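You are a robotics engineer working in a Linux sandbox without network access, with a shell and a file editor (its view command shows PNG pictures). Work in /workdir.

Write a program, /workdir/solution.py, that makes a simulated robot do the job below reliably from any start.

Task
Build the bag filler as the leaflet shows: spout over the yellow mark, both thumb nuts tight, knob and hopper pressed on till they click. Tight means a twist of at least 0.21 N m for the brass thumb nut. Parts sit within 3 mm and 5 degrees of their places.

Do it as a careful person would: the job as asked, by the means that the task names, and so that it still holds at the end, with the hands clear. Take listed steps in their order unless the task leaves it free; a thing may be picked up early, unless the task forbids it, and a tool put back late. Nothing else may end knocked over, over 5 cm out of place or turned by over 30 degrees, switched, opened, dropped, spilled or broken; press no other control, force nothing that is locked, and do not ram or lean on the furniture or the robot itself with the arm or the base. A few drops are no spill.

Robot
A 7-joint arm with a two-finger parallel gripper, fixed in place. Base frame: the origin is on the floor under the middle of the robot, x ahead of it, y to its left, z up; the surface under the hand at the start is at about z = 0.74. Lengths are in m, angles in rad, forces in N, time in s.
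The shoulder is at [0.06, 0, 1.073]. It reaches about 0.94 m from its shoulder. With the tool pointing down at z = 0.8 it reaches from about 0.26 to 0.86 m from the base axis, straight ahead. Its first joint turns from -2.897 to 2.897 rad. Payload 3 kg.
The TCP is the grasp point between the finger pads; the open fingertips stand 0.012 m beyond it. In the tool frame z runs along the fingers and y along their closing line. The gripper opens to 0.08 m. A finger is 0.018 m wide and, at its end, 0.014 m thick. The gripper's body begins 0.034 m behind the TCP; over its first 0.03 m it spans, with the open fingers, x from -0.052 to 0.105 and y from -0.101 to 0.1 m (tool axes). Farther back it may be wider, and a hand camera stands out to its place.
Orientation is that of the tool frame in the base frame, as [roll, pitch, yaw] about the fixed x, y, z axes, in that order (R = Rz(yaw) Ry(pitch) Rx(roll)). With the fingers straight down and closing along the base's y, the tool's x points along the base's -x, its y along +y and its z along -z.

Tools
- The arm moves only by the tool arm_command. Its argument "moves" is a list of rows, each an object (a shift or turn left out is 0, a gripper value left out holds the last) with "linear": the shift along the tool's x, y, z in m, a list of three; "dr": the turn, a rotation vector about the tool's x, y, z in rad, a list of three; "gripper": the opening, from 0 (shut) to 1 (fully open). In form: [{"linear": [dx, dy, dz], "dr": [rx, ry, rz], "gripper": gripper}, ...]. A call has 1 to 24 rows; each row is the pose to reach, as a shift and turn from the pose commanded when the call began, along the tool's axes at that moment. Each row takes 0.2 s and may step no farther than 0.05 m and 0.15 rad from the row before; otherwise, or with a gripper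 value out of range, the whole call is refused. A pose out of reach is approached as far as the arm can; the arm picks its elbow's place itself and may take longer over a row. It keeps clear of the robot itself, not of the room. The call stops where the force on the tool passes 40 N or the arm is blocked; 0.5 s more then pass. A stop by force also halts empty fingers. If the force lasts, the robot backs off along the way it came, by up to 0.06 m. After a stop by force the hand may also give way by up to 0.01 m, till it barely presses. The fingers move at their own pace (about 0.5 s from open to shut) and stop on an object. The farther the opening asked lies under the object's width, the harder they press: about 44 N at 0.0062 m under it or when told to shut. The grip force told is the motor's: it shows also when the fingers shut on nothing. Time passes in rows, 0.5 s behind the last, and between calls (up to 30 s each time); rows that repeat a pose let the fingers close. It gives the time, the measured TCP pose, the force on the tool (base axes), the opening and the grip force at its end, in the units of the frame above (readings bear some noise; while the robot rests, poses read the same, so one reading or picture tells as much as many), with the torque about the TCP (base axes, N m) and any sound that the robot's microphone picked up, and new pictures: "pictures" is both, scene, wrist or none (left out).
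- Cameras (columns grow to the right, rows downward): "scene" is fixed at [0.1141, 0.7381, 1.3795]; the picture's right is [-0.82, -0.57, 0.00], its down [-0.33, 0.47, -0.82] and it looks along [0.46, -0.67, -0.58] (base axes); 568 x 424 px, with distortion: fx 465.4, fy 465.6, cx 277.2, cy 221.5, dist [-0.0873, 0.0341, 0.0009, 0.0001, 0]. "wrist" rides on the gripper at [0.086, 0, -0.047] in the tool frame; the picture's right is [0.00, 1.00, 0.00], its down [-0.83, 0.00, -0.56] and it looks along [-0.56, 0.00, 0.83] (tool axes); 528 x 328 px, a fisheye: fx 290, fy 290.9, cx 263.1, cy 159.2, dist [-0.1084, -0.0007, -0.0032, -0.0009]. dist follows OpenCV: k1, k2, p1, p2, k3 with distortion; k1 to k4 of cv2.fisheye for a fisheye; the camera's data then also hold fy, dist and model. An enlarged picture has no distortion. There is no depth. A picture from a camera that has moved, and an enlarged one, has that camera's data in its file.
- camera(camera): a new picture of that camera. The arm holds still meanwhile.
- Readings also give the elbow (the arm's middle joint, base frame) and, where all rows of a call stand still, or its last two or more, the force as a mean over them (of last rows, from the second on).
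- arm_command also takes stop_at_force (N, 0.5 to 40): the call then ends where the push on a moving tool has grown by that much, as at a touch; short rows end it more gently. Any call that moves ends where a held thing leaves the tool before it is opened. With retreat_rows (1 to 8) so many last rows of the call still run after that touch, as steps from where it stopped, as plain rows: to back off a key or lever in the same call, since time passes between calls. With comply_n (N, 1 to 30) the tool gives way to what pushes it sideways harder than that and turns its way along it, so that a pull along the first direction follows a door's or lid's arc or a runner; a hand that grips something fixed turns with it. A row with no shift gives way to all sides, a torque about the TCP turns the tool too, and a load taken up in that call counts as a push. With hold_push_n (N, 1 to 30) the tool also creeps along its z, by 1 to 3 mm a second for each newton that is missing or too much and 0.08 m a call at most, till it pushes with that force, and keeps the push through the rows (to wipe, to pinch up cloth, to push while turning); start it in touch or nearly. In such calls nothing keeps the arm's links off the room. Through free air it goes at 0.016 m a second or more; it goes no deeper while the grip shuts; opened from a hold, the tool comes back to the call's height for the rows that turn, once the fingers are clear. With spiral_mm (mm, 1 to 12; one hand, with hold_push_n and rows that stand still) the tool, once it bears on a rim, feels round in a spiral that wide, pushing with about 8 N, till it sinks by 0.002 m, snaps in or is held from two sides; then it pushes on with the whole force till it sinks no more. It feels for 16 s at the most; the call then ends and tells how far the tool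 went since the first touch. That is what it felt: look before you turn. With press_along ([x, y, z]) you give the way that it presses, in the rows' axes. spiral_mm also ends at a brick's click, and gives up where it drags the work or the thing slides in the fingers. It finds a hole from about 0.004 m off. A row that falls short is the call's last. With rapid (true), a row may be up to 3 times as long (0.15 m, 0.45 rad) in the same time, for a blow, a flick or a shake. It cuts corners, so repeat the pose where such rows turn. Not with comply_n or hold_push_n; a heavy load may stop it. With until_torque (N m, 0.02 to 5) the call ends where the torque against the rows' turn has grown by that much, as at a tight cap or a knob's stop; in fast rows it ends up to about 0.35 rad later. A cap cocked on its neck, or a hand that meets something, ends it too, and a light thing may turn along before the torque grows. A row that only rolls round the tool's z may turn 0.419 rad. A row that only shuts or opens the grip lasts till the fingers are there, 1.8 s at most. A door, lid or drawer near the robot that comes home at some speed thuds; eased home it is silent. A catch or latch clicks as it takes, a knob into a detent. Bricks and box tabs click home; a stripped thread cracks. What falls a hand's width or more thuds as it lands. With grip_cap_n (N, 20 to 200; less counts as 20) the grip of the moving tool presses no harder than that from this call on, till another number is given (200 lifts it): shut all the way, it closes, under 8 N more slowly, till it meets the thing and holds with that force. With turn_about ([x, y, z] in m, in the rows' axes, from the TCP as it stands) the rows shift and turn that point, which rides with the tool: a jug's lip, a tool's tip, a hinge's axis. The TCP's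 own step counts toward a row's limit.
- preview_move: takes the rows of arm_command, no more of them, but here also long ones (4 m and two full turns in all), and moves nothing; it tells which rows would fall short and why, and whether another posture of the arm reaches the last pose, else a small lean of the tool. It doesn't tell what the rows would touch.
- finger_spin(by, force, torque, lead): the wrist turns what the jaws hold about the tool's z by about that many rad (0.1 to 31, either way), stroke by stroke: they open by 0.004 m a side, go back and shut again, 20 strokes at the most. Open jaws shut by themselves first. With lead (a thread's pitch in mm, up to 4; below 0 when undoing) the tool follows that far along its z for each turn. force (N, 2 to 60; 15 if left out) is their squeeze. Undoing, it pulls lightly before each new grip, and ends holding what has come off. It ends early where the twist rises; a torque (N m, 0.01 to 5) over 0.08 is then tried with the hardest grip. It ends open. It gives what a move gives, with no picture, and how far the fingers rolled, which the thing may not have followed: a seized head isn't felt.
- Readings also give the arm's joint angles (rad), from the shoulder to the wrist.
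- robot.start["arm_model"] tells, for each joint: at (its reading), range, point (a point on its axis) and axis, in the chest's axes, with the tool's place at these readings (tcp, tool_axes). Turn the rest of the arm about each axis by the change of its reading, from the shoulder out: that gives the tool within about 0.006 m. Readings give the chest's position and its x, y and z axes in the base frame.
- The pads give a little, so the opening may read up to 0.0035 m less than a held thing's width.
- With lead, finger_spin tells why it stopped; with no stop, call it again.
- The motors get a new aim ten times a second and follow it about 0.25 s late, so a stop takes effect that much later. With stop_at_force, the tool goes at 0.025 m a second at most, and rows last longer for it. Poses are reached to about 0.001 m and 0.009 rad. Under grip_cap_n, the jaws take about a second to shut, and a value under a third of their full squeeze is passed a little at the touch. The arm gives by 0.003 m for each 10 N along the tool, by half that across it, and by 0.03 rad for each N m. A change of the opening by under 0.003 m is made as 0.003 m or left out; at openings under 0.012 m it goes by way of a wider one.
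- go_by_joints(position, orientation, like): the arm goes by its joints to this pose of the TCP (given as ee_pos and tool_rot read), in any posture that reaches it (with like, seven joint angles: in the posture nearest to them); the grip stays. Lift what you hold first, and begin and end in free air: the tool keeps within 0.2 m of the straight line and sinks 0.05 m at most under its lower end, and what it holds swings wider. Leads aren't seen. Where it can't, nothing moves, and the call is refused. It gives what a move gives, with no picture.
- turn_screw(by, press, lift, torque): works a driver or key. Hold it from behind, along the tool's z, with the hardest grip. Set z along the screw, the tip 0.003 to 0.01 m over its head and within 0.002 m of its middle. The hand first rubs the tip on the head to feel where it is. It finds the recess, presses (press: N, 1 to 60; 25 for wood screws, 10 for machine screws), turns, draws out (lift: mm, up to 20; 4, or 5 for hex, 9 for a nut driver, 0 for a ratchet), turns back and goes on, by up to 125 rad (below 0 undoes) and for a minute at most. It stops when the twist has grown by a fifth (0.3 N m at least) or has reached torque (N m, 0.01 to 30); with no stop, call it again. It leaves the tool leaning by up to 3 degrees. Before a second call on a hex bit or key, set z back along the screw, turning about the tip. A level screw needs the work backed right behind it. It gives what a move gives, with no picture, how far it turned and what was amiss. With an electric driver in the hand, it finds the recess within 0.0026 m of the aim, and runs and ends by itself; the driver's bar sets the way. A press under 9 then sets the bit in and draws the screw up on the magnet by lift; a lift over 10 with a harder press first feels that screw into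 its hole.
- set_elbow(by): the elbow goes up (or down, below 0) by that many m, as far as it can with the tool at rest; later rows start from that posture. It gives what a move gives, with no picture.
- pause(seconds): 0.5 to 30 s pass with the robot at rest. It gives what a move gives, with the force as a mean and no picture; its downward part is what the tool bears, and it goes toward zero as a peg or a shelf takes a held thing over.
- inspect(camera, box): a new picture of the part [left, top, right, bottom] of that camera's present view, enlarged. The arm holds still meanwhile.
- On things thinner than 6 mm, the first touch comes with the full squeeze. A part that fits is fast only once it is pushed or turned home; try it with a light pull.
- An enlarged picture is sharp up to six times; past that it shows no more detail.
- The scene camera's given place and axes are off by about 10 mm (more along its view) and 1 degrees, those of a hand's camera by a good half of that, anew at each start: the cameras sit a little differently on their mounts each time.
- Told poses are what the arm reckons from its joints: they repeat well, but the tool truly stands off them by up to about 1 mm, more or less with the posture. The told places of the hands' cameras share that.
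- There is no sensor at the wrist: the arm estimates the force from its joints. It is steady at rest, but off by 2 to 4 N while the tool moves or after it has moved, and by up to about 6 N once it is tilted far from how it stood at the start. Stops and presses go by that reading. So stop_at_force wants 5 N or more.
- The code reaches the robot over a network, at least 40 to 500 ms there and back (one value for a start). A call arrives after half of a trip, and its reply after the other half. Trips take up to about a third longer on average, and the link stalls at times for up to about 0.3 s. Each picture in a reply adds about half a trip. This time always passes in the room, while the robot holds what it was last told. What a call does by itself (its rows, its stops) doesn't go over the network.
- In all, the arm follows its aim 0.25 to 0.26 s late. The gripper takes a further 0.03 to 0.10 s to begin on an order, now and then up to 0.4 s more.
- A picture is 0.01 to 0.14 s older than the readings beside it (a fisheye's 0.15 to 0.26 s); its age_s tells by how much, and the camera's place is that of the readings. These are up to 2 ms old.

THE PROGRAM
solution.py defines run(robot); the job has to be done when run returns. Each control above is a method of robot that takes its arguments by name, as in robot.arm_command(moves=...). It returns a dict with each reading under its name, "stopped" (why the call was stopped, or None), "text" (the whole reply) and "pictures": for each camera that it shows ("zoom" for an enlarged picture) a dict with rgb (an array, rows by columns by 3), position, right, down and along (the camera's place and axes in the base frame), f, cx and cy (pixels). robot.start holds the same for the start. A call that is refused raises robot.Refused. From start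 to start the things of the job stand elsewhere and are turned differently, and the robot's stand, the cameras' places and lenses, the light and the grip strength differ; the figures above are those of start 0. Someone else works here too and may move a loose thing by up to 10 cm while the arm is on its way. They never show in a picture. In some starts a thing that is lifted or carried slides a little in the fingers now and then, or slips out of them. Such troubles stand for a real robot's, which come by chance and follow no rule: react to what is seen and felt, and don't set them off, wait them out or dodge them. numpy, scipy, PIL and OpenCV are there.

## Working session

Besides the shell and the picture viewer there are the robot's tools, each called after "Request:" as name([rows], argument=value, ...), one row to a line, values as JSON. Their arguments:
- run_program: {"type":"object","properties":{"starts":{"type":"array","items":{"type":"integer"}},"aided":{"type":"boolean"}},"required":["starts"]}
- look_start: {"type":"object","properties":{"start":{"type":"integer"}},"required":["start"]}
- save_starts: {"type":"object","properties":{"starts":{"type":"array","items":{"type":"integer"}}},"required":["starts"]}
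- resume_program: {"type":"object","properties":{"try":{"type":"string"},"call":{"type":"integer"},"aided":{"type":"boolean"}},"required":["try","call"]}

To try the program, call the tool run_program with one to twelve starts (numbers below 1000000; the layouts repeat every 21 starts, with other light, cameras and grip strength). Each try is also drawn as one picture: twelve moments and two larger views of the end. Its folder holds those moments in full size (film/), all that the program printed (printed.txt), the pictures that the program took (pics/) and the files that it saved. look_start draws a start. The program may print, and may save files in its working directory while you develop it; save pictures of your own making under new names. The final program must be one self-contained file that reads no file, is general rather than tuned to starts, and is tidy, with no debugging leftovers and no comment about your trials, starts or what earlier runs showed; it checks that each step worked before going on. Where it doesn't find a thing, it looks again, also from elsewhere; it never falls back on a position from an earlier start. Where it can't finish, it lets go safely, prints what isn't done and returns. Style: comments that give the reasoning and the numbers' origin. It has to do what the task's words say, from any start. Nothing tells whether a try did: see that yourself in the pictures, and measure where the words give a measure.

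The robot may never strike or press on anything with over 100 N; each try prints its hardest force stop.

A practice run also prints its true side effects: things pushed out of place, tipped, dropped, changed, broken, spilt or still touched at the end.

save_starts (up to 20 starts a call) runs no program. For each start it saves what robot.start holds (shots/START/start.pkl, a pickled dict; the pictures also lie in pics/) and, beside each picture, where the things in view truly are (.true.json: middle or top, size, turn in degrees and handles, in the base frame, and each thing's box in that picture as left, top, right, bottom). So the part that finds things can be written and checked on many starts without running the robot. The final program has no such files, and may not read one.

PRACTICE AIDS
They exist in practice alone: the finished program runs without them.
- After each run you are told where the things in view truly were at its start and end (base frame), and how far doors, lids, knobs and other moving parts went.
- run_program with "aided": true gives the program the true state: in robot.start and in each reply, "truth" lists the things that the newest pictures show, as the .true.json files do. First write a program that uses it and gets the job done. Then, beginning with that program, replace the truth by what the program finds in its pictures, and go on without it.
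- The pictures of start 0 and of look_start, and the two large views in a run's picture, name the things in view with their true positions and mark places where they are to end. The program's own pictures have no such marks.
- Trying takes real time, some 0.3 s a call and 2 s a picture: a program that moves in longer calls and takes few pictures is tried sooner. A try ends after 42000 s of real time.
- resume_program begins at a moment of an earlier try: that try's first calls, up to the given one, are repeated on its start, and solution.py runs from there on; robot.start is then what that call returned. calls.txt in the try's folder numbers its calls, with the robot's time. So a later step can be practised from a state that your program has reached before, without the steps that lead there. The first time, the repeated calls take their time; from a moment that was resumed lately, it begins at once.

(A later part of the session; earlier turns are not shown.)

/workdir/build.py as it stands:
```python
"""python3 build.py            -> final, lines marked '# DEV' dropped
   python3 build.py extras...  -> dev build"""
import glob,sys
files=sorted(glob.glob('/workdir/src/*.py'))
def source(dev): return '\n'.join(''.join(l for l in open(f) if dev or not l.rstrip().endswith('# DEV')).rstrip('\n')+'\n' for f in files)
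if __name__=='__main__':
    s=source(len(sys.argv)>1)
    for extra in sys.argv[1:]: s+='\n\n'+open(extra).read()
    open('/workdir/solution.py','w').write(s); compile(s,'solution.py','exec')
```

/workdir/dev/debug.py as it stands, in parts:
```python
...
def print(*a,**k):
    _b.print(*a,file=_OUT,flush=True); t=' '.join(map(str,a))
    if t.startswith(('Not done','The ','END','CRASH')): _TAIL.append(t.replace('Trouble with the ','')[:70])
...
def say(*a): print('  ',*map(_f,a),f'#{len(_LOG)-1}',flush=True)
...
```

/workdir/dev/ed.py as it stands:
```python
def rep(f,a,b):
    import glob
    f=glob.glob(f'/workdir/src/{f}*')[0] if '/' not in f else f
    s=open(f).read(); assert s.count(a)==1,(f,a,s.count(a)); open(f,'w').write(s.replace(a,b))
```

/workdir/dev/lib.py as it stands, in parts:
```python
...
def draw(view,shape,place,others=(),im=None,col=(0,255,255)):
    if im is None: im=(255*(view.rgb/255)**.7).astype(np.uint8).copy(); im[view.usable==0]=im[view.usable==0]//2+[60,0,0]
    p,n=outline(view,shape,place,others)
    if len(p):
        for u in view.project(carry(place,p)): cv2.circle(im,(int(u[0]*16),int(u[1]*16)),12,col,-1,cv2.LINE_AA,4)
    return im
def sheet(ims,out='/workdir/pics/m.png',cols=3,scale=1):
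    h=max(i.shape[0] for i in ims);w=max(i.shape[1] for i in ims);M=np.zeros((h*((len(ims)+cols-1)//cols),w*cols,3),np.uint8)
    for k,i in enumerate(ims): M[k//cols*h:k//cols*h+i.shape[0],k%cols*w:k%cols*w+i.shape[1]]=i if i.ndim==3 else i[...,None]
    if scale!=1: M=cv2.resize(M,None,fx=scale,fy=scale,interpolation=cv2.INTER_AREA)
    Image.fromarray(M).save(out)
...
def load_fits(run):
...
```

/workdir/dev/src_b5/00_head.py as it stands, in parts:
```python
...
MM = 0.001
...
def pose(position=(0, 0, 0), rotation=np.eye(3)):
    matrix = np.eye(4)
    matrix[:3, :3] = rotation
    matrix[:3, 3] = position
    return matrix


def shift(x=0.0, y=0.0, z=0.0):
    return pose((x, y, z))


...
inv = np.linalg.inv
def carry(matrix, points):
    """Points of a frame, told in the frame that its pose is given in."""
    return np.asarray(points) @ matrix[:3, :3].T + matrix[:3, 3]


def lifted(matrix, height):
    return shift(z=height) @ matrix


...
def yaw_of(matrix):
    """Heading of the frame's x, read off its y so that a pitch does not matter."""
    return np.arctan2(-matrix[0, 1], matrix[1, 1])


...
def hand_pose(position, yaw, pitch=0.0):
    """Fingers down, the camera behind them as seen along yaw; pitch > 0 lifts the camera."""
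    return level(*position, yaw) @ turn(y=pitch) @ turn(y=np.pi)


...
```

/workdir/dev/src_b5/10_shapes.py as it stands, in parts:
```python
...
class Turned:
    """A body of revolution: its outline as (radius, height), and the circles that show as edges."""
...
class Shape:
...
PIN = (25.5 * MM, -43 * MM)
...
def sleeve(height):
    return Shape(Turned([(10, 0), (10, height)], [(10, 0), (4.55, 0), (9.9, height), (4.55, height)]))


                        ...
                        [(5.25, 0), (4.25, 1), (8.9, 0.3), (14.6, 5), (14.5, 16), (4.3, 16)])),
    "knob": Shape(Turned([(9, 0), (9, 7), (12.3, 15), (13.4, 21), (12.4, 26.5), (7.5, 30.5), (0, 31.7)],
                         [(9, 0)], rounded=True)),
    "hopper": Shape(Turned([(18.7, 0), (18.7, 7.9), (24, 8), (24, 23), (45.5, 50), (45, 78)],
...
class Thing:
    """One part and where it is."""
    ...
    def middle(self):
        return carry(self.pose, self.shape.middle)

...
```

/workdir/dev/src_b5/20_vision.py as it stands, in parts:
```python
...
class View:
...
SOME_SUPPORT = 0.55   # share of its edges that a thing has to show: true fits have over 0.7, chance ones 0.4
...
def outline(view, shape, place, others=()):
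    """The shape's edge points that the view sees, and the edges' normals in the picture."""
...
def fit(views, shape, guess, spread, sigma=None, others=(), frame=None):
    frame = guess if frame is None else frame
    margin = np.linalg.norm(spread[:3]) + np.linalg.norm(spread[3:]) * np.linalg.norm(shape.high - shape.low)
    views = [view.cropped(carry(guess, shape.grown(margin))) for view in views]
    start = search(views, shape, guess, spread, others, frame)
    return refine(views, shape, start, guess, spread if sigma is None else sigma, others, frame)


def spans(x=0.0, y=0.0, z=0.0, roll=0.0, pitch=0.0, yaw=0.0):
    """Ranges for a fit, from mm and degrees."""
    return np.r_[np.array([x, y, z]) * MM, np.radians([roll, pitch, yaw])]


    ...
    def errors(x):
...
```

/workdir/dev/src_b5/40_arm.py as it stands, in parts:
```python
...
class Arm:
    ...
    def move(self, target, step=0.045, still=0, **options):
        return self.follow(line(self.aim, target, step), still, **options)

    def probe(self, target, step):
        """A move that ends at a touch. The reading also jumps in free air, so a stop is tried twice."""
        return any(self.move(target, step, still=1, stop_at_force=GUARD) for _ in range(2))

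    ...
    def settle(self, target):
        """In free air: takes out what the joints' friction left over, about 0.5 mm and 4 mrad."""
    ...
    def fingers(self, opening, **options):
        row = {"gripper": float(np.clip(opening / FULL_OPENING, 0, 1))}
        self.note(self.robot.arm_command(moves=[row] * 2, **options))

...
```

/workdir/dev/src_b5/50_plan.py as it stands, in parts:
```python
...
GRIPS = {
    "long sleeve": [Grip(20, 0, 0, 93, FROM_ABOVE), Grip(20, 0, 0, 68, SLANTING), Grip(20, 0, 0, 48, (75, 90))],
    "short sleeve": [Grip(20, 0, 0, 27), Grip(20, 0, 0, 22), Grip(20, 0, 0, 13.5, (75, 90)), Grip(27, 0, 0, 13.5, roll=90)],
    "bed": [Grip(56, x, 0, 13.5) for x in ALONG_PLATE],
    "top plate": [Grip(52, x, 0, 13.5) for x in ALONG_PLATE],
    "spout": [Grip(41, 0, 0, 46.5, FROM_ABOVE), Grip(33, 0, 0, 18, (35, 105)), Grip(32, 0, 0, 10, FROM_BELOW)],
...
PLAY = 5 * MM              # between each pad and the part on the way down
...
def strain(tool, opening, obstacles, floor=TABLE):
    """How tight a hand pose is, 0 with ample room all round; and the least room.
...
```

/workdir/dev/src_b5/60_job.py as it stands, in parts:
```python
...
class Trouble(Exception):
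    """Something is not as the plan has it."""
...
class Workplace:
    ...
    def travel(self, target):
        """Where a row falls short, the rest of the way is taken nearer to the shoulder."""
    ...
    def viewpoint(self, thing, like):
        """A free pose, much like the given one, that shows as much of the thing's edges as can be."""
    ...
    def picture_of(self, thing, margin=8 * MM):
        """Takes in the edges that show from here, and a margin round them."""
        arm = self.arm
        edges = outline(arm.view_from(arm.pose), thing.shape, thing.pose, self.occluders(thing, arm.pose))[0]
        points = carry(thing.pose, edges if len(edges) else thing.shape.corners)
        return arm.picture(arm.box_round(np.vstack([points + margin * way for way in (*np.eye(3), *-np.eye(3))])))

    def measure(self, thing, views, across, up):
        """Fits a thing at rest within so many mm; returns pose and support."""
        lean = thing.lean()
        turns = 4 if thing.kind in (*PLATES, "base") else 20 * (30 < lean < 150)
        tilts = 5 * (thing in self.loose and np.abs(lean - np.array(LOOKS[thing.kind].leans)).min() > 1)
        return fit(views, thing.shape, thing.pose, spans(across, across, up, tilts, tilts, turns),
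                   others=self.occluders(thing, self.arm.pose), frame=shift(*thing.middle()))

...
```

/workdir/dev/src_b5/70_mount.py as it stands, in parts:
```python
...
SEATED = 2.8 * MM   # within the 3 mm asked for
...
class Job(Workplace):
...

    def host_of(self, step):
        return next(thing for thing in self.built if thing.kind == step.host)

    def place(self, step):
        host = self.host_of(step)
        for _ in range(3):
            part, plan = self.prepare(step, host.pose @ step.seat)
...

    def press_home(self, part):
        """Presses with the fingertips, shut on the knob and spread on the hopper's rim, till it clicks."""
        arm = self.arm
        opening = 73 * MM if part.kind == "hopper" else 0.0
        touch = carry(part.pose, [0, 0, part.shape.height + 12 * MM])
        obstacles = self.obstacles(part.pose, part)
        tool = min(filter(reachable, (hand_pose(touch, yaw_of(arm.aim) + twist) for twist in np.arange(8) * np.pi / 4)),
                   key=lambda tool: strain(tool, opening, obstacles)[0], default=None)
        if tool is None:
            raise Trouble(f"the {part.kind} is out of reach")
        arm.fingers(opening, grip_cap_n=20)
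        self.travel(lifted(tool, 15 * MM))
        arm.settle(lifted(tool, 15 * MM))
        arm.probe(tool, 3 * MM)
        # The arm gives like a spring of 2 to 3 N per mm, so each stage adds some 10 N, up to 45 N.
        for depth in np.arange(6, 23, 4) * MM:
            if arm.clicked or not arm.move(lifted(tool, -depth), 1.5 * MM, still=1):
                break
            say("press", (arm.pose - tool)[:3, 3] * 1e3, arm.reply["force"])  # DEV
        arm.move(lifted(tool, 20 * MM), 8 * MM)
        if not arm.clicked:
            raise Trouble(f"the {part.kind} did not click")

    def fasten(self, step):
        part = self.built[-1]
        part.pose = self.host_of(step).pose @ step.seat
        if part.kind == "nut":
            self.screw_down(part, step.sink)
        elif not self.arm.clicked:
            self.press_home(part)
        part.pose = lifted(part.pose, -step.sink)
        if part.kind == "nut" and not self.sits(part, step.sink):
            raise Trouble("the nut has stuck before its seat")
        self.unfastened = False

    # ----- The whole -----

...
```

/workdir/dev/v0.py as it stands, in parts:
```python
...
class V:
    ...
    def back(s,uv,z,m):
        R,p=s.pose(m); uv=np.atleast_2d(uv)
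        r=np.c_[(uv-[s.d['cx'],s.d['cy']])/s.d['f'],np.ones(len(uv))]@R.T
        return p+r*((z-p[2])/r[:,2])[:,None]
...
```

```bash
cd /workdir && ls runs/021_start60 runs/021_start60/film | head -50; cat dev/lib.py; tail -40 runs/021_start60/log.txt; cat dev/t_mock.py
```

```text
runs/021_start60:
calls.txt
film
film.png
fits.pkl
log.txt
pics
printed.txt
solution.py
states.pkl
surveys.pkl

runs/021_start60/film:
00_0s.png
01_42s.png
02_68s.png
03_138s.png
04_207s.png
05_294s.png
06_366s.png
07_505s.png
08_697s.png
09_916s.png
10_1017s.png
11_1190s.png
import sys,pickle,json,glob,time
sys.path.insert(0,'/workdir')
import build
DBG=[]; RANKS={}
for _f in build.files: exec(compile(open(_f).read(),_f,'exec'))
from PIL import Image
np.set_printoptions(linewidth=200,suppress=True,precision=4)
STARTS=[0,3,4,5,8,10,12,13,14,15,17,18]
NAMES={'brass thumb nut':'nut','filler base':'base','green hopper lid':'lid','green portion slide':'slide','grey top plate':'top plate','hopper':'hopper','long sleeve':'long sleeve','short sleeve':'short sleeve','red slide knob':'knob','steel spout':'spout','white slide bed':'bed'}
def thing_pose(t):
    k=NAMES[t['name']]; T=level(*t['centre'][:2],t['foot_top_z'][0],np.radians(t['yaw']))
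    if k=='slide': T=T@shift(0,0.017,0)
    return T
def truth(s):
    th={}
    for c in('scene','wrist'):
        for t in json.load(open(f'/workdir/shots/{s}/pics/000_{c}.true.json'))['things']: th[(t['name'],tuple(t['centre']))]=t
    return [(NAMES[t['name']],thing_pose(t),t['tilt']) for t in th.values() if t['name'] in NAMES]
def data(s): return pickle.load(open(f'/workdir/runs/007_start{s}/log.pkl','rb'))
def loadpic(f):
    d=json.load(open(f.replace('.png','.json'))); d['rgb']=np.array(Image.open(f).convert('RGB')); return d
def draw(view,shape,place,others=(),im=None,col=(0,255,255)):
    if im is None: im=(255*(view.rgb/255)**.7).astype(np.uint8).copy(); im[view.usable==0]=im[view.usable==0]//2+[60,0,0]
    p,n=outline(view,shape,place,others)
    if len(p):
        for u in view.project(carry(place,p)): cv2.circle(im,(int(u[0]*16),int(u[1]*16)),12,col,-1,cv2.LINE_AA,4)
    return im
def sheet(ims,out='/workdir/pics/m.png',cols=3,scale=1):
    h=max(i.shape[0] for i in ims);w=max(i.shape[1] for i in ims);M=np.zeros((h*((len(ims)+cols-1)//cols),w*cols,3),np.uint8)
    for k,i in enumerate(ims): M[k//cols*h:k//cols*h+i.shape[0],k%cols*w:k%cols*w+i.shape[1]]=i if i.ndim==3 else i[...,None]
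    if scale!=1: M=cv2.resize(M,None,fx=scale,fy=scale,interpolation=cv2.INTER_AREA)
    Image.fromarray(M).save(out)
def true_things(s):
    out=[]
    for k,P,t in truth(s):
        if t>45: P=lifted(P,.01)@turn(y=np.pi/2)@shift(z=-.0135)
        out.append(Thing(k,P))
    return out
def topmap(things,cloud=None,sc=600):
    im=np.full((int(.95*sc),int(.95*sc),3),255,np.uint8); b=[t for t in things if t.kind=='base'][0]; a=azimuth(b.pose[:3,3])-.15
    F=turn(z=-a)@shift(-.06); px=lambda p:(np.c_[.45-carry(F,p)[:,1],.98-carry(F,p)[:,0]]*sc).astype(int)
    for r in(.5,.6,.7,.8,.9): cv2.circle(im,(int(.45*sc),int(.98*sc)),int(r*sc),(220,220,220))
    if cloud is not None:
        cloud=cloud[np.argsort(cloud[:,2])]
        for u,c in zip(px(cloud),cv2.applyColorMap(np.clip((cloud[:,2:]-.74)*1000,0,255).astype(np.uint8),cv2.COLORMAP_TURBO)[:,0,::-1]): cv2.circle(im,tuple(u),1,c.tolist(),-1)
    for t in things:
        for u in px(t.points()): cv2.circle(im,tuple(u),0,(90,90,90))
        cv2.putText(im,t.kind[:3],tuple(px(t.middle()[None])[0]+[6,-6]),0,.4,(255,0,0))
    return im
def load_fits(run):
    L=pickle.load(open(f'/workdir/runs/{run}/fits.pkl','rb'))
    for e in L:
        vs=[]
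        for d in e['views']:
            v=View(dict(rgb=cv2.imdecode(d['png'],1),f=d['focal'][0],fy=d['focal'][1],cx=d['centre'][0],cy=d['centre'][1],position=d['told'][:3,3],right=d['told'][:3,0],down=d['told'][:3,1],along=d['told'][:3,2]))
            v.pose=d['pose']; v.usable=cv2.imdecode(d['usable'],0); vs.append(v)
        e['views']=vs; e['others']=[Thing(*o) for o in e['others']]
    return L
def show_fits(run,idx=None,cols=6,size=330,guess=False):
    L=load_fits(run); ims=[]
    for i in (range(len(L)) if idx is None else idx):
        e=L[i]; v=e['views'][-1]; im=draw(v,SHAPES[e['kind']],e['found'],e['others'])
        if guess: draw(v,SHAPES[e['kind']],e['guess'],e['others'],im,(255,0,0))
        k=size/max(im.shape); im=cv2.resize(im,None,fx=k,fy=k,interpolation=cv2.INTER_AREA); cv2.putText(im,f"{i} {e['support']:.2f}",(3,14),0,.5,(255,255,0),1); ims.append(im)
    sheet(ims,cols=cols)
class _A(Arm):
    def __init__(s,st,m):
        s.clicked=False; s.note(st); s.lens=View(st['pictures']['wrist']); s.told_mount=inv(s.pose)@s.lens.told; s.mount_error=m
def survey_views(s):
    m,b=pickle.load(open('/workdir/dev/cal.pkl','rb'))[s]; a=_A(pickle.load(open(f'/workdir/shots/{s}/start.pkl','rb')),m); vs=[]
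    for l in data(s)['log']:
        if l['tag']=='cal': continue
        v=View(l['zoom']); v.pose=v.told@m; vs.append(a.view_from(None,v))
    return vs,b
def load_survey(run,i=0):
    vs=[]
    for d in pickle.load(open(f'/workdir/runs/{run}/surveys.pkl','rb'))[i]:
        v=View(dict(rgb=cv2.imdecode(d['png'],1),f=d['focal'][0],fy=d['focal'][1],cx=d['centre'][0],cy=d['centre'][1],position=d['told'][:3,3],right=d['told'][:3,0],down=d['told'][:3,1],along=d['told'][:3,2]))
        v.pose=d['pose']; v.usable=cv2.imdecode(d['usable'],0); vs.append(v)
    return vs
def bright(im): return (255*(im/255)**.7).astype(np.uint8)
def pick_fits(runs,pred):
    return [(r,i,e) for r in runs for i,e in enumerate(load_fits(r)) if pred(r,i,e)]
def show(entries,cols=6,size=280,refit=None,raw=False):
    ims=[]
    for r,i,e in entries:
        v=e['views'][-1]; found,sup=refit(e) if refit else (e['found'],e['support'])
        v=v.cropped(carry(found,SHAPES[e['kind']].grown(.012))); k=size/max(v.size)
        import copy as _c
        w=_c.copy(v); w.rgb=cv2.resize(v.rgb,None,fx=k,fy=k,interpolation=cv2.INTER_AREA if k<1 else cv2.INTER_CUBIC); w.usable=cv2.resize(v.usable,w.rgb.shape[1::-1]); w.size=np.array(w.rgb.shape[1::-1]); w.focal=v.focal*k; w.centre=(v.centre+.5)*k-.5
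        im=bright(w.rgb) if raw else draw(w,SHAPES[e['kind']],found,e['others'])
        cv2.putText(im,f"{r[-2:]} #{i} {sup:.2f}",(3,14),0,.5,(255,255,0),1); ims.append(im)
    sheet(ims,cols=cols)
B14=[f'014_start{s}' for s in (22,23,24,25,26,27,28,31,33,35,37,39)]
   press [0.5 0.0 -0.8] [-3.1 -1.5 8.8] #146
   press [0.6 0.1 -1.0] [-5.6 -3.1 18.3] #146
     > 422 arm_command heard: snap
   press [0.3 0.3 -1.9] [-8.6 -5.0 25.3] #146
HOPPER call 423 sim 970 cpu 191 real 5777
   plan 0.00197 [-0.0 0.0] 0 679 [-0.0 43.5 73.0] 0 #146
   look top plate [0.3 -0.2 0.1 0.0 -0.0 -2.7] 0.979 #147
   host [0.3 -0.2 0.0 0.0 -0.0 -2.6] #148
   hover [0.5 -0.6 -0.2] 0.971 0.74 0 #149
   grip 3.1 25.4 [0.0 -0.8 -1.4] [0.2 -0.1 -0.0 -0.6 -5.0 0.6] #150
   first [0.3 0.2 0.0 0.0 -1.4 0.0] 0.91 0.384 #153
   slide [0.1 0.2 0.3 -0.0 0.2 0.0] 0.861 0.38 #156
   down [0.6 -0.2 1.1] [0.3 0.0 -3.0] #156
   look hopper [0.1 0.5 0.1 -0.0 -0.0 0.0] 0.898 #157
   check [-0.0 0.6 0.0 -0.0 0.0 -0.0] #158
   press [-0.2 0.2 0.2] [-3.4 -1.7 9.5] #158
   press [-0.0 0.8 -0.1] [-5.4 -2.9 17.3] #158
     > 457 arm_command heard: snap
   press [-0.7 0.4 -1.1] [-7.4 -4.3 25.6] #158
LID call 458 sim 1036 cpu 197 real 6075
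   plan 0.000391 [-0.0 0.0] 0 563 [-0.0 0.0 27.0] 0 #158
   look hopper [-0.0 0.2 0.4 -0.0 0.0 -0.0] 0.939 #159
   host [-0.2 0.3 0.0 0.0 0.0 -0.0] #160
   hover [-1.4 -2.6 0.6] 0.176 0.74 0 #161
Trouble with the lid: the lid is not where it was seen.
SURVEY call 500 sim 1113 cpu 224 real 6270 [-3.1 -0.9 -2.1 -3.1 -1.7 4.9] lid[791 -94 756]r1.7 bas[540 268 828]r0.0 lon[546 368 801]r1.3 lon[534 168 801]r1.5 bed[540 268 857]r1.3 spo[543 308 837]r1.7 sho[546 368 872]r1.5 sho[534 168 872]r1.5 sli[522 269 875]r1.5 top[540 268 891]r1.5 nut[546 368 904]r1.8 nut[534 168 904]r1.8 kno[495 245 893]r1.7 hop[540 268 925]r1.7
LID call 500 sim 1113 cpu 224 real 6270
   plan 0.000381 [-0.0 0.0] 0 656 [0.0 0.0 27.0] 0 #161
   look hopper [0.1 -0.0 0.6 -0.0 0.0 -0.0] 0.944 #162
   host [-0.2 0.1 0.0 0.0 0.0 -0.0] #163
   hover [0.7 -0.8 0.9] 0.821 0.74 0 #164
   grip 22.6 41.8 [-0.8 -0.5 0.0] [0.2 0.2 -0.2 1.6 -3.0 5.8] #165
   first [-0.0 -0.1 -0.1 0.0 0.1 0.0] 0.769 0.111 #168
   slide [-0.0 -0.2 -0.2 0.0 0.4 -0.0] 0.693 0.308 #171
     > 522 arm_command stopped in row 8: FORCE
   down [0.1 -0.5 -0.2] [-0.2 -0.5 1.0] #171
   look lid [1.3 0.1 0.7 -0.0 0.0 -0.0] 0.745 #172
   check [0.8 0.3 0.0 0.0 0.0 -0.0] #173
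The bag filler is built.
END real 6471
exec(open("/workdir/dev/lib.py").read())
import os,resource
VERB=os.environ.get('V')
def say(*a):
    if a[0]=='plan': OUT.append(f"{JOB.steps_left()[0].kind[:3]}{a[2][0]+.01:.0f}/{a[2][1]+.01:.0f}"+(f"d{a[3]:.0f}" if a[3] else '')+(f"(c{a[1]:.1f} {np.round(a[5])} a{a[6]:.0f})" if a[1]>2.9 or a[6] else ''))
    if a[0]=='aside': OUT.append(f"ASIDE-{a[1][:3]}{np.round(a[3])}")
CUR=[None,0]; OUT=[]
class R:
    Refused=ZeroDivisionError
    def __init__(s,st): s.start=st; s.T=pose(st['ee_pos'],Rotation.from_euler('xyz',st['tool_rot']).as_matrix()); s.w=.08; s.n=0; s.t=0; s.worst=(1,None); s.far=0; s.low=[]; s.lr=(1,'')
    def arm_command(s,moves,**k):
        assert 1<=len(moves)<=24,len(moves); T0=s.T; s.n+=1; s.t+=.2*len(moves)+.8
        for m in moves:
            T=T0@nudge(np.r_[m.get('linear',[0,0,0]),m.get('dr',[0,0,0])]); d=as_six(inv(s.T)@T)
            assert np.linalg.norm(d[:3])<=.05 and (np.linalg.norm(d[3:])<=.15 or (np.linalg.norm(d[3:5])<1e-6 and abs(d[5])<.419)),d
            s.T=T; p=posture(T); s.far=max(s.far,p.stretch); assert abs(p.joint7-LAST_JOINT[0])<LAST_JOINT[1]-.1,p.joint7
            if 'gripper' in m: s.w=max(m['gripper']*.08,CUR[1]-MM if m['gripper']==0 else 0)
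            g=body_gap(T,JOB.obstacles(T))
            if JOB.held and len(moves)>6 and not k and np.linalg.norm(d[:2] if abs(T[2,2])>.99 else (T[:3,:3]@d[:3])[:2])>.005: s.low.append(carry(T@inv(JOB.grasp),JOB.held.shape.cloud)[:,2].min()-TABLE); s.lr=min(s.lr,(round(JOB.room(T),3),CUR[0]))
            if g<s.worst[0]: s.worst=(round(g,4),CUR[0])
        stop='torque' if k.get('until_torque',0)>=.4 else None
        return dict({'joint angles':[0]*7},ee_pos=s.T[:3,3],tool_rot=Rotation.from_matrix(s.T[:3,:3]).as_euler('xyz'),width=s.w,stopped=stop,text='heard: snap' if s.w<.027 and len(moves)==4 or s.w>.07 else '',force=[0,0,0],ft_torque=[0,0,0],gripper_force=44,clock=s.t)
def fit(views,shape,guess,*a,**k): return guess,.9
_real_pic=Arm.picture
for s in map(int,sys.argv[1:]):
    w=pickle.load(open(f'/workdir/dev/w{s}.pkl','rb')); T=[Thing(*t) for t in w['things']]; cl,bare=w['clutter'],w['bare']
    def look(self): self.surveys+=1; self.built=self.built or [t for t in T if t.kind=='base']; self.loose=[t for t in T if t not in self.built]; self.clutter,self.bare=cl,bare
    Workplace.look_round=look; Arm.picture=lambda s,b:None
    if 'pk' not in globals(): pk=Job.pick; pl=Job.place
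    def pick(self,part,plan): CUR[:]=part.kind,plan.width; pk(self,part,plan)
    def place(self,step): CUR[0]=step.kind; pl(self,step)
    Job.pick=pick; Job.place=place; OUT.clear(); t0=time.time()
    r=R(pickle.load(open(f'/workdir/shots/{s%21}/start.pkl','rb'))); JOB=Job(r); JOB.build()
    print(s,' '.join(OUT),'| left',len(JOB.steps_left()),'calls',r.n,'sim',round(r.t),'gap',r.worst[0],r.worst[1],'carry',len(r.low),np.histogram(r.low,[0,.06,.1,.15,1])[0],r.lr,'far',round(r.far,3),'cpu',round(time.time()-t0),'MB',resource.getrusage(0).ru_maxrss//1024,flush=True)
```

```bash
cd /workdir && grep -n -A14 '^KNOB' runs/021_start60/log.txt runs/021_start57/log.txt | cut -c1-220; for s in 41 57 60 61 63 64 65 67 68 70 72 73; do echo $s; awk '/^SLIDE/{f=1} /^TOP/{f=0} f' runs/021_start$s/log.txt | grep -E 'check|down' | tail -2; awk '/^KNOB/{f=1} /^HOPPER/{f=0} f' runs/021_start$s/log.txt | grep -E 'host|check|down|spiral' ; done
```

```text
runs/021_start60/log.txt:147:KNOB call 388 sim 898 cpu 184 real 5434
runs/021_start60/log.txt-148-   plan 0.037 [-0.0 0.0] 0 557 [-0.0 -0.0 23.0] 0 #134
runs/021_start60/log.txt-149-   look slide [0.2 -1.0 -1.8 0.0 0.0 -5.7] 0.737 #135
runs/021_start60/log.txt-150-   host [-0.1 -1.8 -0.0 0.0 0.0 -6.4] #136
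runs/021_start60/log.txt-151-   hover [0.4 -0.5 0.8] 0.869 0.74 0 #137
runs/021_start60/log.txt-152-   grip 25.2 42.1 [-0.8 -1.3 -2.5] [0.3 0.3 -1.0 -0.6 0.0 -0.2] #138
runs/021_start60/log.txt-153-   first [1.5 0.3 -1.4 0.0 -20.1 0.0] 0.875 2.39 #141
runs/021_start60/log.txt-154-   slide [0.1 -0.2 -0.3 0.0 0.1 -0.0] 0.825 0.369 #144
runs/021_start60/log.txt-155-     > 409 arm_command stopped in row 3: FORCE
runs/021_start60/log.txt-156-   down [0.1 1.8 -0.4] [-0.7 0.0 -0.8] #144
runs/021_start60/log.txt-157-   look knob [-1.8 -1.0 1.2 0.0 0.0 -0.0] 0.887 #145
runs/021_start60/log.txt-158-   check [-1.8 0.4 0.0 -0.0 0.0 -0.0] #146
runs/021_start60/log.txt-159-   press [0.5 0.0 -0.8] [-3.1 -1.5 8.8] #146
runs/021_start60/log.txt-160-   press [0.6 0.1 -1.0] [-5.6 -3.1 18.3] #146
runs/021_start60/log.txt-161-     > 422 arm_command heard: snap
--
runs/021_start57/log.txt:157:KNOB call 392 sim 875 cpu 154 real 5666
runs/021_start57/log.txt-158-   plan 0.0608 [-0.0 -0.0] 0 603 [0.0 0.0 23.0] 0 #128
runs/021_start57/log.txt-159-   look slide [1.0 2.0 2.4 0.0 -0.0 1.6] 0.662 #129
runs/021_start57/log.txt-160-   host [0.3 0.6 0.0 0.0 -0.0 0.8] #130
runs/021_start57/log.txt-161-   hover [0.7 -0.6 1.2] 0.787 0.74 0 #131
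runs/021_start57/log.txt-162-   grip 25.8 28.2 [-0.4 1.7 -0.4] [0.0 -0.5 -0.6 3.6 -2.0 -4.6] #132
runs/021_start57/log.txt-163-   first [1.0 0.0 -0.9 -0.0 9.4 0.0] 0.846 1.6 #135
runs/021_start57/log.txt-164-   slide [0.4 0.4 0.2 -0.0 0.3 0.0] 0.744 0.584 #138
runs/021_start57/log.txt-165-     > 414 arm_command stopped in row 9: FORCE
runs/021_start57/log.txt-166-   down [0.9 0.8 -0.6] [0.7 2.6 3.0] #138
runs/021_start57/log.txt-167-   look knob [0.9 -0.4 -0.5 -0.0 -0.0 -0.0] 0.903 #139
runs/021_start57/log.txt-168-   check [0.9 -0.1 -0.0 -0.0 -0.0 -0.0] #140
runs/021_start57/log.txt-169-   press [1.1 0.2 -1.1] [2.1 0.0 11.3] #140
runs/021_start57/log.txt-170-   press [1.2 0.4 -1.4] [1.5 -2.5 19.0] #140
runs/021_start57/log.txt-171-     > 429 arm_command heard: snap
41
   down [-0.5 0.4 0.0] [-0.2 -0.4 2.1] #90
   check [-0.8 -0.8 -0.0 0.0 -0.0 -1.9] #92
   host [-0.1 -2.0 -0.0 0.0 0.0 6.2] #136
   down [-0.3 0.3 -0.9] [-1.5 -1.3 4.6] #144
   check [0.1 -0.6 0.0 0.0 0.0 -0.0] #146
57
   down [-0.1 0.3 -0.1] [-0.9 1.6 2.0] #84
   check [-0.9 0.3 0.0 0.0 0.0 4.5] #86
   host [0.3 0.6 0.0 0.0 -0.0 0.8] #130
   down [0.9 0.8 -0.6] [0.7 2.6 3.0] #138
   check [0.9 -0.1 -0.0 -0.0 -0.0 -0.0] #140
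60
   down [-0.2 0.4 0.1] [-0.3 -1.8 -1.8] #81
   check [0.2 -0.0 0.0 0.0 0.0 -4.0] #83
   host [-0.1 -1.8 -0.0 0.0 0.0 -6.4] #136
   down [0.1 1.8 -0.4] [-0.7 0.0 -0.8] #144
   check [-1.8 0.4 0.0 -0.0 0.0 -0.0] #146
61
   down [0.1 0.2 -0.1] [0.1 -1.8 1.6] #95
   check [-0.4 0.0 0.0 0.0 0.0 2.7] #97
   host [-1.3 -1.8 -0.0 0.0 0.0 0.6] #141
   down [0.3 -0.1 0.9] [0.0 0.6 3.7] #149
   check [-0.3 0.1 0.0 0.0 0.0 -0.0] #151
63
   down [0.5 0.5 -0.1] [-0.2 1.5 1.1] #81
   check [-0.3 -0.9 0.0 0.0 0.0 -2.1] #83
   host [0.3 -2.2 -0.0 0.0 0.0 7.2] #142
   down [0.1 -0.0 1.4] [-1.8 1.1 2.8] #153
   check [0.0 0.5 0.0 -0.0 0.0 -0.0] #155
64
   down [-0.1 -0.2 -0.1] [0.8 -0.2 1.5] #87
   check [1.0 -0.1 0.0 0.0 -0.0 -13.1] #89
   host [1.1 -0.7 -0.0 0.0 0.0 -13.0] #141
   down [-0.1 0.8 -0.7] [2.1 1.4 1.2] #149
   check [0.1 0.3 0.0 -0.0 -0.0 -0.0] #151
65
   down [-0.3 0.1 0.4] [-0.7 -0.4 1.1] #84
   check [-0.3 -1.0 0.0 0.0 0.0 -0.8] #86
   host [0.1 -2.3 -0.0 0.0 0.0 -7.8] #133
   down [-0.3 0.1 0.1] [-1.8 -0.2 0.7] #144
   check [-0.5 0.5 0.0 0.0 0.0 0.0] #146
67
   down [0.3 0.6 -0.0] [0.9 1.1 1.7] #92
   check [-2.3 -0.7 0.0 0.0 -0.0 7.5] #94
   host [-0.2 -1.3 -0.0 0.0 0.0 -0.1] #138
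   down [0.0 -0.2 -0.5] [-0.2 0.7 3.0] #146
   check [0.1 -0.1 0.0 -0.0 -0.0 -0.0] #148
68
   down [0.2 0.4 -0.0] [0.1 1.2 0.4] #92
   check [-0.4 -0.1 0.0 0.0 0.0 -2.2] #94
   host [-0.6 -1.2 -0.0 0.0 0.0 8.2] #140
   down [0.2 0.0 -1.0] [-0.2 -0.5 4.7] #148
   check [-0.8 -0.6 0.0 -0.0 -0.0 -0.0] #150
70
   down [0.1 -0.1 0.3] [-0.2 -0.5 1.3] #82
   check [-0.8 0.4 0.0 0.0 0.0 0.6] #84
   host [0.3 0.3 0.0 0.0 -0.0 -3.9] #128
   host [-0.9 -1.9 -0.0 0.0 0.0 11.6] #131
   down [-0.5 0.0 -0.4] [-3.0 -1.4 5.6] #139
   check [-0.0 0.3 0.0 -0.0 -0.0 -0.0] #141
72
   down [-0.1 -0.2 0.0] [0.5 1.3 3.3] #94
   check [0.7 -0.5 0.0 0.0 -0.0 -5.8] #96
   host [0.2 0.1 0.0 0.0 -0.0 -5.2] #140
   down [-0.2 0.0 0.0] [0.4 0.9 1.5] #151
   check [0.7 -0.2 0.0 -0.0 0.0 -0.0] #153
73
   down [0.2 0.1 -0.2] [0.8 0.2 2.8] #97
   check [0.2 -0.0 -0.0 0.0 -0.0 0.4] #99
   host [-0.3 -2.3 -0.0 0.0 0.0 6.0] #146
   down [-0.5 -0.3 0.5] [1.3 0.3 0.5] #157
   check [0.0 0.3 0.0 -0.0 -0.0 -0.0] #159
```

View /workdir/runs/021_start60/film.png

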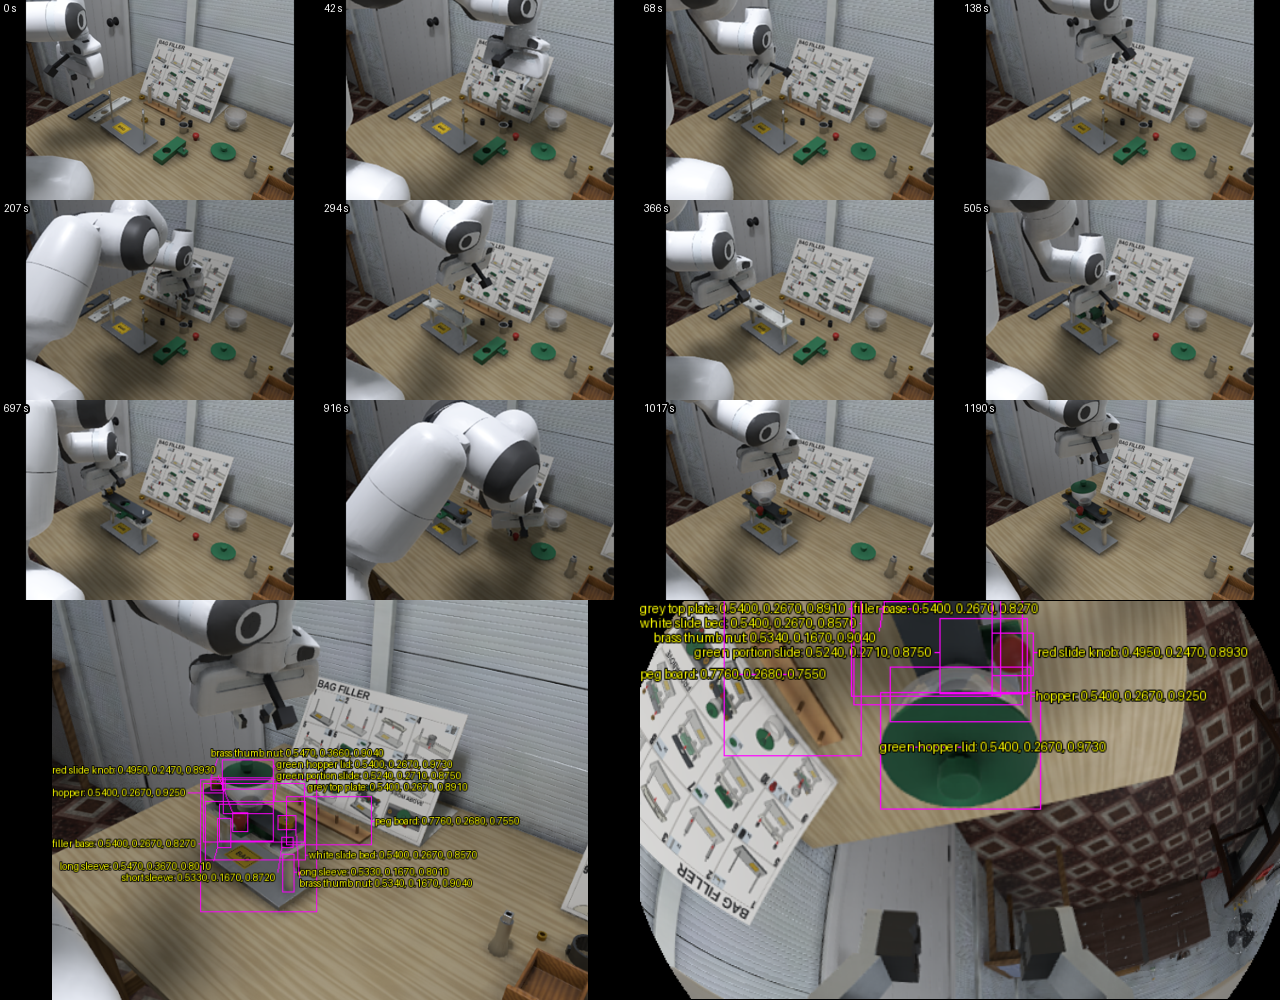

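```bash
cd /workdir && cat > dev/e7a.py <<'EOF'
exec(open('/workdir/dev/ed.py').read())
rep('10','''    return Shape(Turned([(10, 0), (10, height)], [(10, 0), (4.55, 0), (9.9, height), (4.55, height)]))''',
'''    return Shape(Turned([(9.93, 0), (9.93, height - 0.4), (9.65, height)],
                        [(9.93, 0), (4.45, 0), (9.65, height), (4.45, height)]))''')
rep('10','''Turned([(9, 0), (9, 7), (12.3, 15), (13.4, 21), (12.4, 26.5), (7.5, 30.5), (0, 31.7)],
                         [(9, 0)], rounded=True)''','''Turned([(9.1, 0), (9.1, 7.5), (12.3, 15), (13.4, 21), (12.6, 26.7), (7.75, 30.8), (0, 31.7)],
                         [(9.1, 0)], rounded=True)''')
EOF
python3 dev/e7a.py
cat > dev/t_knob.py <<'EOF'
exec(open("/workdir/dev/lib.py").read())
ims=[]
for s in (41,57,60,61,63,64,65,67,68,70,72,73):
    L=load_fits(f'021_start{s}')
    es=[e for e in L if e['kind']=='top plate' and any(o.kind=='knob' and o.pose[2,3]>.86 for o in e['others'])]
    e=es[0]; v=e['views']; knob=[o for o in e['others'] if o.kind=='knob'][0]; plate=Thing('top plate',e['guess']); oth=[o for o in e['others'] if o is not knob]
    out=[]
    for up in (0,1,2.5):
        P,sp=fit(v,plate.shape,plate.pose,spans(8,8,up,0,0,4),others=e['others'],frame=shift(*plate.middle()))
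        K,sk=fit(v,knob.shape,knob.pose,spans(8,8,up),others=oth+[plate],frame=shift(*knob.middle()))
        d=(inv(P)@K)[:3,3]*1e3; out.append(f'{d[0]-25.5:5.1f} {d[1]:.1f} {d[2]:.1f} ({sp:.2f} {sk:.2f})')
    print(s,np.round(inv(plate.pose)[:3,:3]@v[0].pose[:3,2],1),len(outline(v[0],knob.shape,K,oth+[plate])[0]),' | '.join(out))
    im=draw(v[0],plate.shape,P,e['others']); ims.append(draw(v[0],knob.shape,K,oth+[plate],im))
sheet(ims,cols=4,scale=.6)
EOF
OMP_NUM_THREADS=1 python3 dev/t_knob.py
```

```text
41 [-0.5  0.1 -0.8] 47  -0.9 -42.3 -9.0 (0.97 0.89) |  -1.0 -42.3 -9.4 (0.97 0.89) |  -1.4 -42.3 -10.2 (0.97 0.89)
57 [ 0.6 -0.  -0.8] 42   1.4 -44.0 -9.0 (0.88 0.82) |   1.6 -44.1 -9.0 (0.87 0.82) |   2.3 -44.3 -9.9 (0.87 0.86)
60 [-0.5  0.1 -0.8] 49  -2.3 -43.2 -9.0 (0.98 0.88) |  -2.4 -43.2 -9.2 (0.98 0.88) |  -2.7 -43.2 -9.7 (0.98 0.88)
61 [-0.6  0.1 -0.8] 48  -0.5 -42.7 -9.0 (0.99 0.85) |  -0.7 -42.8 -9.3 (0.99 0.85) |  -1.4 -42.9 -10.6 (0.99 0.90)
63 [-0.5  0.3 -0.8] 45  -0.1 -43.3 -9.0 (0.86 1.00) |  -0.2 -43.4 -9.0 (0.87 1.00) |  -0.4 -43.3 -9.5 (0.87 1.00)
64 [-0.5  0.2 -0.8] 48   0.3 -43.5 -9.0 (0.98 0.88) |   0.2 -43.6 -9.1 (0.98 0.88) |   0.0 -43.6 -9.7 (0.98 0.92)
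65 [-0.5  0.3 -0.8] 45   0.6 -43.3 -9.0 (0.95 0.98) |   0.6 -43.4 -8.8 (0.95 0.98) |   0.6 -43.4 -8.9 (0.95 0.98)
67 [-0.5  0.3 -0.8] 45   0.9 -43.2 -9.0 (0.82 0.96) |   0.9 -43.4 -8.7 (0.81 0.96) |   0.6 -43.4 -9.2 (0.81 0.98)
68 [-0.6  0.1 -0.8] 50  -0.5 -43.9 -9.0 (0.98 0.86) |  -0.6 -44.0 -9.2 (0.98 0.86) |  -1.1 -44.1 -10.2 (0.98 0.90)
70 [-0.5  0.3 -0.8] 46   0.8 -42.4 -9.0 (0.92 0.98) |   0.8 -42.5 -8.6 (0.89 0.96) |   0.4 -42.4 -9.2 (0.89 0.98)
72 [-0.5  0.3 -0.8] 45   0.0 -42.7 -9.0 (0.95 1.00) |   0.0 -42.8 -8.7 (0.93 1.00) |  -0.0 -42.8 -8.8 (0.93 1.00)
73 [-0.5  0.2 -0.8] 49   0.4 -42.9 -9.0 (0.97 0.88) |   0.4 -42.9 -9.0 (0.97 0.88) |   0.0 -43.0 -9.7 (0.97 0.88)
```

```bash
cd /workdir && cat > dev/e7b.py <<'EOF'
exec(open('/workdir/dev/ed.py').read())
rep('70','''    def host_of(self, step):
        return next(thing for thing in self.built if thing.kind == step.host)

    def place(self, step):
        host = self.host_of(step)
''','''    def mounted(self, kind):
        return next(thing for thing in self.built if thing.kind == kind)

    def place(self, step):
        host = self.mounted(step.host)
''')
rep('70','''    def press_home(self, part):
        """Presses with the fingertips, shut on the knob and spread on the hopper's rim, till it clicks."""
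        arm = self.arm
        opening = 73 * MM if part.kind == "hopper" else 0.0
        touch = carry(part.pose, [0, 0, part.shape.height + 12 * MM])
        obstacles = self.obstacles(part.pose, part)
        tool = min(filter(reachable, (hand_pose(touch, yaw_of(arm.aim) + twist) for twist in np.arange(8) * np.pi / 4)),
                   key=lambda tool: strain(tool, opening, obstacles)[0], default=None)
        if tool is None:
            raise Trouble(f"the {part.kind} is out of reach")
        arm.fingers(opening, grip_cap_n=20)
''','''    def hand_over(self, part, height, yaws, opening):
        """The easiest hand pose at this height on the part's axis."""
        tools = [hand_pose(carry(part.pose, [0, 0, height]), yaw) for yaw in yaws]
        obstacles = self.obstacles(part.pose, part)
        if not any(map(reachable, tools)):
            raise Trouble(f"the {part.kind} is out of reach")
        return min(filter(reachable, tools), key=lambda tool: strain(tool, opening, obstacles)[0])

    def press_home(self, part):
        """Presses with the fingertips, shut on the knob and spread on the hopper's rim, till it clicks."""
        arm = self.arm
        opening = 73 * MM if part.kind == "hopper" else 0.0
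        tool = self.hand_over(part, part.shape.height + 12 * MM, yaw_of(arm.aim) + np.arange(8) * np.pi / 4, opening)
        arm.fingers(opening, grip_cap_n=20)
''')
rep('70','''    def fasten(self, step):
        part = self.built[-1]
        part.pose = self.host_of(step).pose @ step.seat
''','''    def centre_slide(self, knob):
        """The slide runs freely, so the knob may have drawn it along its rails as it went on.

        Knob and top plate are fitted in one view across the rails, which cancels the camera's
        errors. Jaws that shut along the rails, at the knob's proper place, draw the slide back.
        """
        arm, grip = self.arm, GRIPS["knob"][0]
        slide, plate = self.mounted("slide"), self.mounted("top plate")
        for tolerance in (MM, MM, 1.5 * MM, SEATED):
            opening = grip.width * MM + 4 * PLAY
            tool = self.hand_over(knob, grip.z * MM, yaw_of(plate.pose) + np.radians([90, -90]), opening)
            self.travel(self.viewpoint(plate, tool))
            views = [self.picture_of(plate, 40 * MM)]
            (plate_seen, plate_support), (knob_seen, knob_support) = (self.measure(thing, views, 10, 0)
                                                                      for thing in (plate, knob))
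            if min(plate_support, knob_support) < SOME_SUPPORT:
                raise Trouble("the knob is not where it was")
            off = (inv(plate_seen) @ knob_seen)[0, 3] - PIN[0]
            say("centre", off * 1e3, plate_support, knob_support, (knob_seen - knob.pose)[:3, 3] * 1e3)  # DEV
            knob.pose = shift(*(knob_seen[:3, 3] - knob.pose[:3, 3] - off * plate_seen[:3, 0])) @ knob.pose
            slide.pose = self.mounted("bed").pose @ shift(z=10 * MM)
            if abs(off) < tolerance:
                return
            tool[:2, 3] = knob.pose[:2, 3]
            arm.fingers(opening)
            self.travel(lifted(tool, 30 * MM))
            arm.settle(lifted(tool, 30 * MM))
            if arm.probe(tool, 5 * MM):
                arm.fingers(0, grip_cap_n=20)
                say("drawn", arm.width * 1e3, arm.reply["force"], (arm.pose - tool)[:3, 3] * 1e3)  # DEV
                arm.fingers(opening)
            arm.move(lifted(tool, 30 * MM), 15 * MM)
        raise Trouble("the slide does not stay in the middle")

    def fasten(self, step):
        part = self.built[-1]
        part.pose = self.mounted(step.host).pose @ step.seat
''')
rep('70','''            raise Trouble("the nut has stuck before its seat")
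''','''            raise Trouble("the nut has stuck before its seat")
        if part.kind == "knob":
            self.centre_slide(part)
''')
EOF
python3 dev/e7b.py; grep -n host_of src/*.py dev/*.py | head
```

```text
dev/e7b.py:2:rep('70','''    def host_of(self, step):
dev/e7b.py:6:        host = self.host_of(step)
dev/e7b.py:41:        part.pose = self.host_of(step).pose @ step.seat
dev/t_fall.py:18:        p=[t for t in j.loose if t.kind==st.kind][0]; j.loose.remove(p); p.pose=j.host_of(st).pose@st.seat; j.built.append(p)
```

```bash
cd /workdir && cat > dev/e7c.py <<'EOF'
exec(open('/workdir/dev/ed.py').read())
s=open('/workdir/src/70_mount.py').read()
a=s.index('    def centre_slide'); b=s.index('    def fasten')
s=s[:a]+'''    def centre_slide(self, knob):
        """The slide runs freely, so the knob may have drawn it along its rails as it went on.

        Knob and top plate are fitted in one view across the rails, which cancels the camera's
        errors. Jaws that shut along the rails, at the knob's proper place, draw the slide back.
        """
        arm, plate, grip = self.arm, self.mounted("top plate"), GRIPS["knob"][0]
        opening = grip.width * MM + 4 * PLAY
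        tool = self.hand_over(knob, grip.z * MM, yaw_of(plate.pose) + np.radians([90, -90]), opening)
        for attempt, tolerance in enumerate((MM, MM, 1.5 * MM, SEATED)):
            self.travel(self.viewpoint(plate, tool))
            views = [self.picture_of(plate, 40 * MM)]
            (plate_seen, knob_seen), supports = zip(*(self.measure(thing, views, 10, 0) for thing in (plate, knob)))
            if min(supports) < SOME_SUPPORT:
                raise Trouble("the knob is not where it was")
            change = shift(*(knob_seen - knob.pose)[:3, 3])
            for thing in (knob, self.mounted("slide")):
                thing.pose = change @ thing.pose
            off = (inv(plate_seen) @ knob_seen)[0, 3] - PIN[0]
            say("centre", off * 1e3, supports, change[:3, 3] * 1e3)  # DEV
            if abs(off) < tolerance:
                return
            # After a first pull the knob stands where the jaws were, so what is left is their error.
            tool = shift(*-off * plate.pose[:3, 0]) @ (tool if attempt else change @ tool)
            arm.fingers(opening)
            self.travel(lifted(tool, 30 * MM))
            arm.settle(lifted(tool, 30 * MM))
            if arm.probe(tool, 5 * MM):
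                arm.fingers(0, grip_cap_n=20)
                say("drawn", arm.width * 1e3, arm.reply["force"], (arm.pose - tool)[:3, 3] * 1e3)  # DEV
                arm.fingers(opening)
            arm.move(lifted(tool, 30 * MM), 15 * MM)
        raise Trouble("the slide does not stay in the middle")

'''+s[b:]
open('/workdir/src/70_mount.py','w').write(s)
rep('/workdir/dev/t_fall.py','j.host_of(st)','j.mounted(st.host)')
EOF
python3 dev/e7c.py
cat > dev/t_slide2.py <<'EOF'
exec(open("/workdir/dev/lib.py").read())
for s in (41,57,60,61,63,64,65,67,68,70,72,73):
    L=load_fits(f'021_start{s}')
    es=[e for e in L if e['kind']=='slide' and any(o.kind=='nut' and o.pose[2,3]>.88 for o in e['others']) and e['spread'][2]>0]
    e=es[0]; v=e['views']; t=Thing('slide',e['guess']); out=[]
    for across,dx in ((3,0),(8,0),(8,6),(12,0),(12,-9),(12,9)):
        g=e['guess']@shift(dx*MM)
        P,sp=fit(v,t.shape,g,spans(across,across,2.5,0,0,4),others=e['others'],frame=shift(*t.middle()))
        d=(inv(t.pose)@P)[:3,3]*1e3; out.append(f'{d[0]:4.1f} {d[1]:4.1f} {d[2]:4.1f} ({sp:.2f})')
    print(s,' | '.join(out))
EOF
OMP_NUM_THREADS=1 python3 dev/t_slide2.py
```

```text
41  0.3 -1.0 -1.6 (0.67) |  0.1 -1.2 -1.4 (0.67) | -0.1 -1.5 -1.1 (0.67) |  0.3 -1.1 -1.5 (0.65) |  0.3 -1.1 -1.5 (0.65) |  0.3 -1.0 -1.5 (0.67)
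57  1.0  1.9  2.4 (0.65) |  1.2  2.2  2.8 (0.66) |  1.2  2.1  2.8 (0.64) |  1.2  2.2  2.8 (0.66) |  1.2  2.2  2.8 (0.65) |  1.2  2.2  2.8 (0.64)
60  0.1 -1.0 -1.8 (0.78) |  0.1 -1.1 -1.6 (0.79) |  0.1 -1.1 -1.6 (0.77) |  0.2 -1.1 -1.4 (0.77) |  0.1 -1.1 -1.5 (0.77) |  0.1 -1.2 -1.3 (0.75)
61 -1.5 -1.0 -2.4 (0.79) | -1.3 -0.8 -2.8 (0.78) | -0.9 -0.5 -2.7 (0.78) | -1.6 -1.1 -2.2 (0.79) | -1.6 -1.3 -2.0 (0.79) | -1.7 -1.3 -1.9 (0.77)
63  1.0 -1.0 -1.6 (0.64) |  0.9 -1.0 -1.6 (0.65) |  1.0 -1.0 -1.6 (0.66) |  1.0 -1.0 -1.6 (0.65) |  0.9 -1.0 -1.6 (0.65) |  1.0 -1.0 -1.6 (0.65)
64  1.4  0.3 -2.1 (0.77) |  1.4  0.5 -2.4 (0.76) |  1.4  0.5 -2.5 (0.76) |  1.4  0.3 -2.0 (0.76) |  0.5 -0.3 -1.9 (0.78) |  0.5 -0.3 -1.9 (0.76)
65  0.3 -1.4 -1.6 (0.71) |  0.3 -1.4 -1.7 (0.70) |  0.3 -1.5 -1.5 (0.71) |  0.3 -1.4 -1.7 (0.70) | -0.5 -2.0 -1.5 (0.67) |  0.3 -1.5 -1.5 (0.71)
67  0.0 -0.5 -1.8 (0.78) |  0.1 -0.4 -1.9 (0.78) |  0.0 -0.5 -1.7 (0.80) |  0.0 -0.5 -1.7 (0.80) |  0.1 -0.4 -1.9 (0.78) |  0.1 -0.4 -1.9 (0.78)
68 -1.4 -0.8 -1.8 (0.63) | -1.4 -0.9 -1.7 (0.61) | -1.4 -0.9 -1.8 (0.62) | -1.4 -0.9 -1.7 (0.61) | -1.4 -0.9 -1.8 (0.61) | -1.4 -0.9 -1.7 (0.61)
70  1.3  0.6  1.9 (0.71) |  1.5  0.9  2.5 (0.71) |  1.5  0.9  2.5 (0.71) |  1.3  0.7  2.0 (0.72) |  1.5  0.9  2.4 (0.70) |  1.5  1.0  2.5 (0.71)
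72  1.6  0.7  3.4 (0.80) |  1.6  0.7  3.4 (0.80) |  1.6  0.7  3.4 (0.81) |  1.6  0.7  3.4 (0.79) |  1.6  0.7  3.4 (0.80) |  1.6  0.7  3.4 (0.79)
73  0.0 -1.5 -1.5 (0.75) | -0.3 -1.9 -0.8 (0.74) |  0.2 -1.3 -1.8 (0.76) | -0.2 -1.8 -1.0 (0.74) | -0.3 -2.0 -0.8 (0.76) | -0.2 -1.7 -1.1 (0.74)
```

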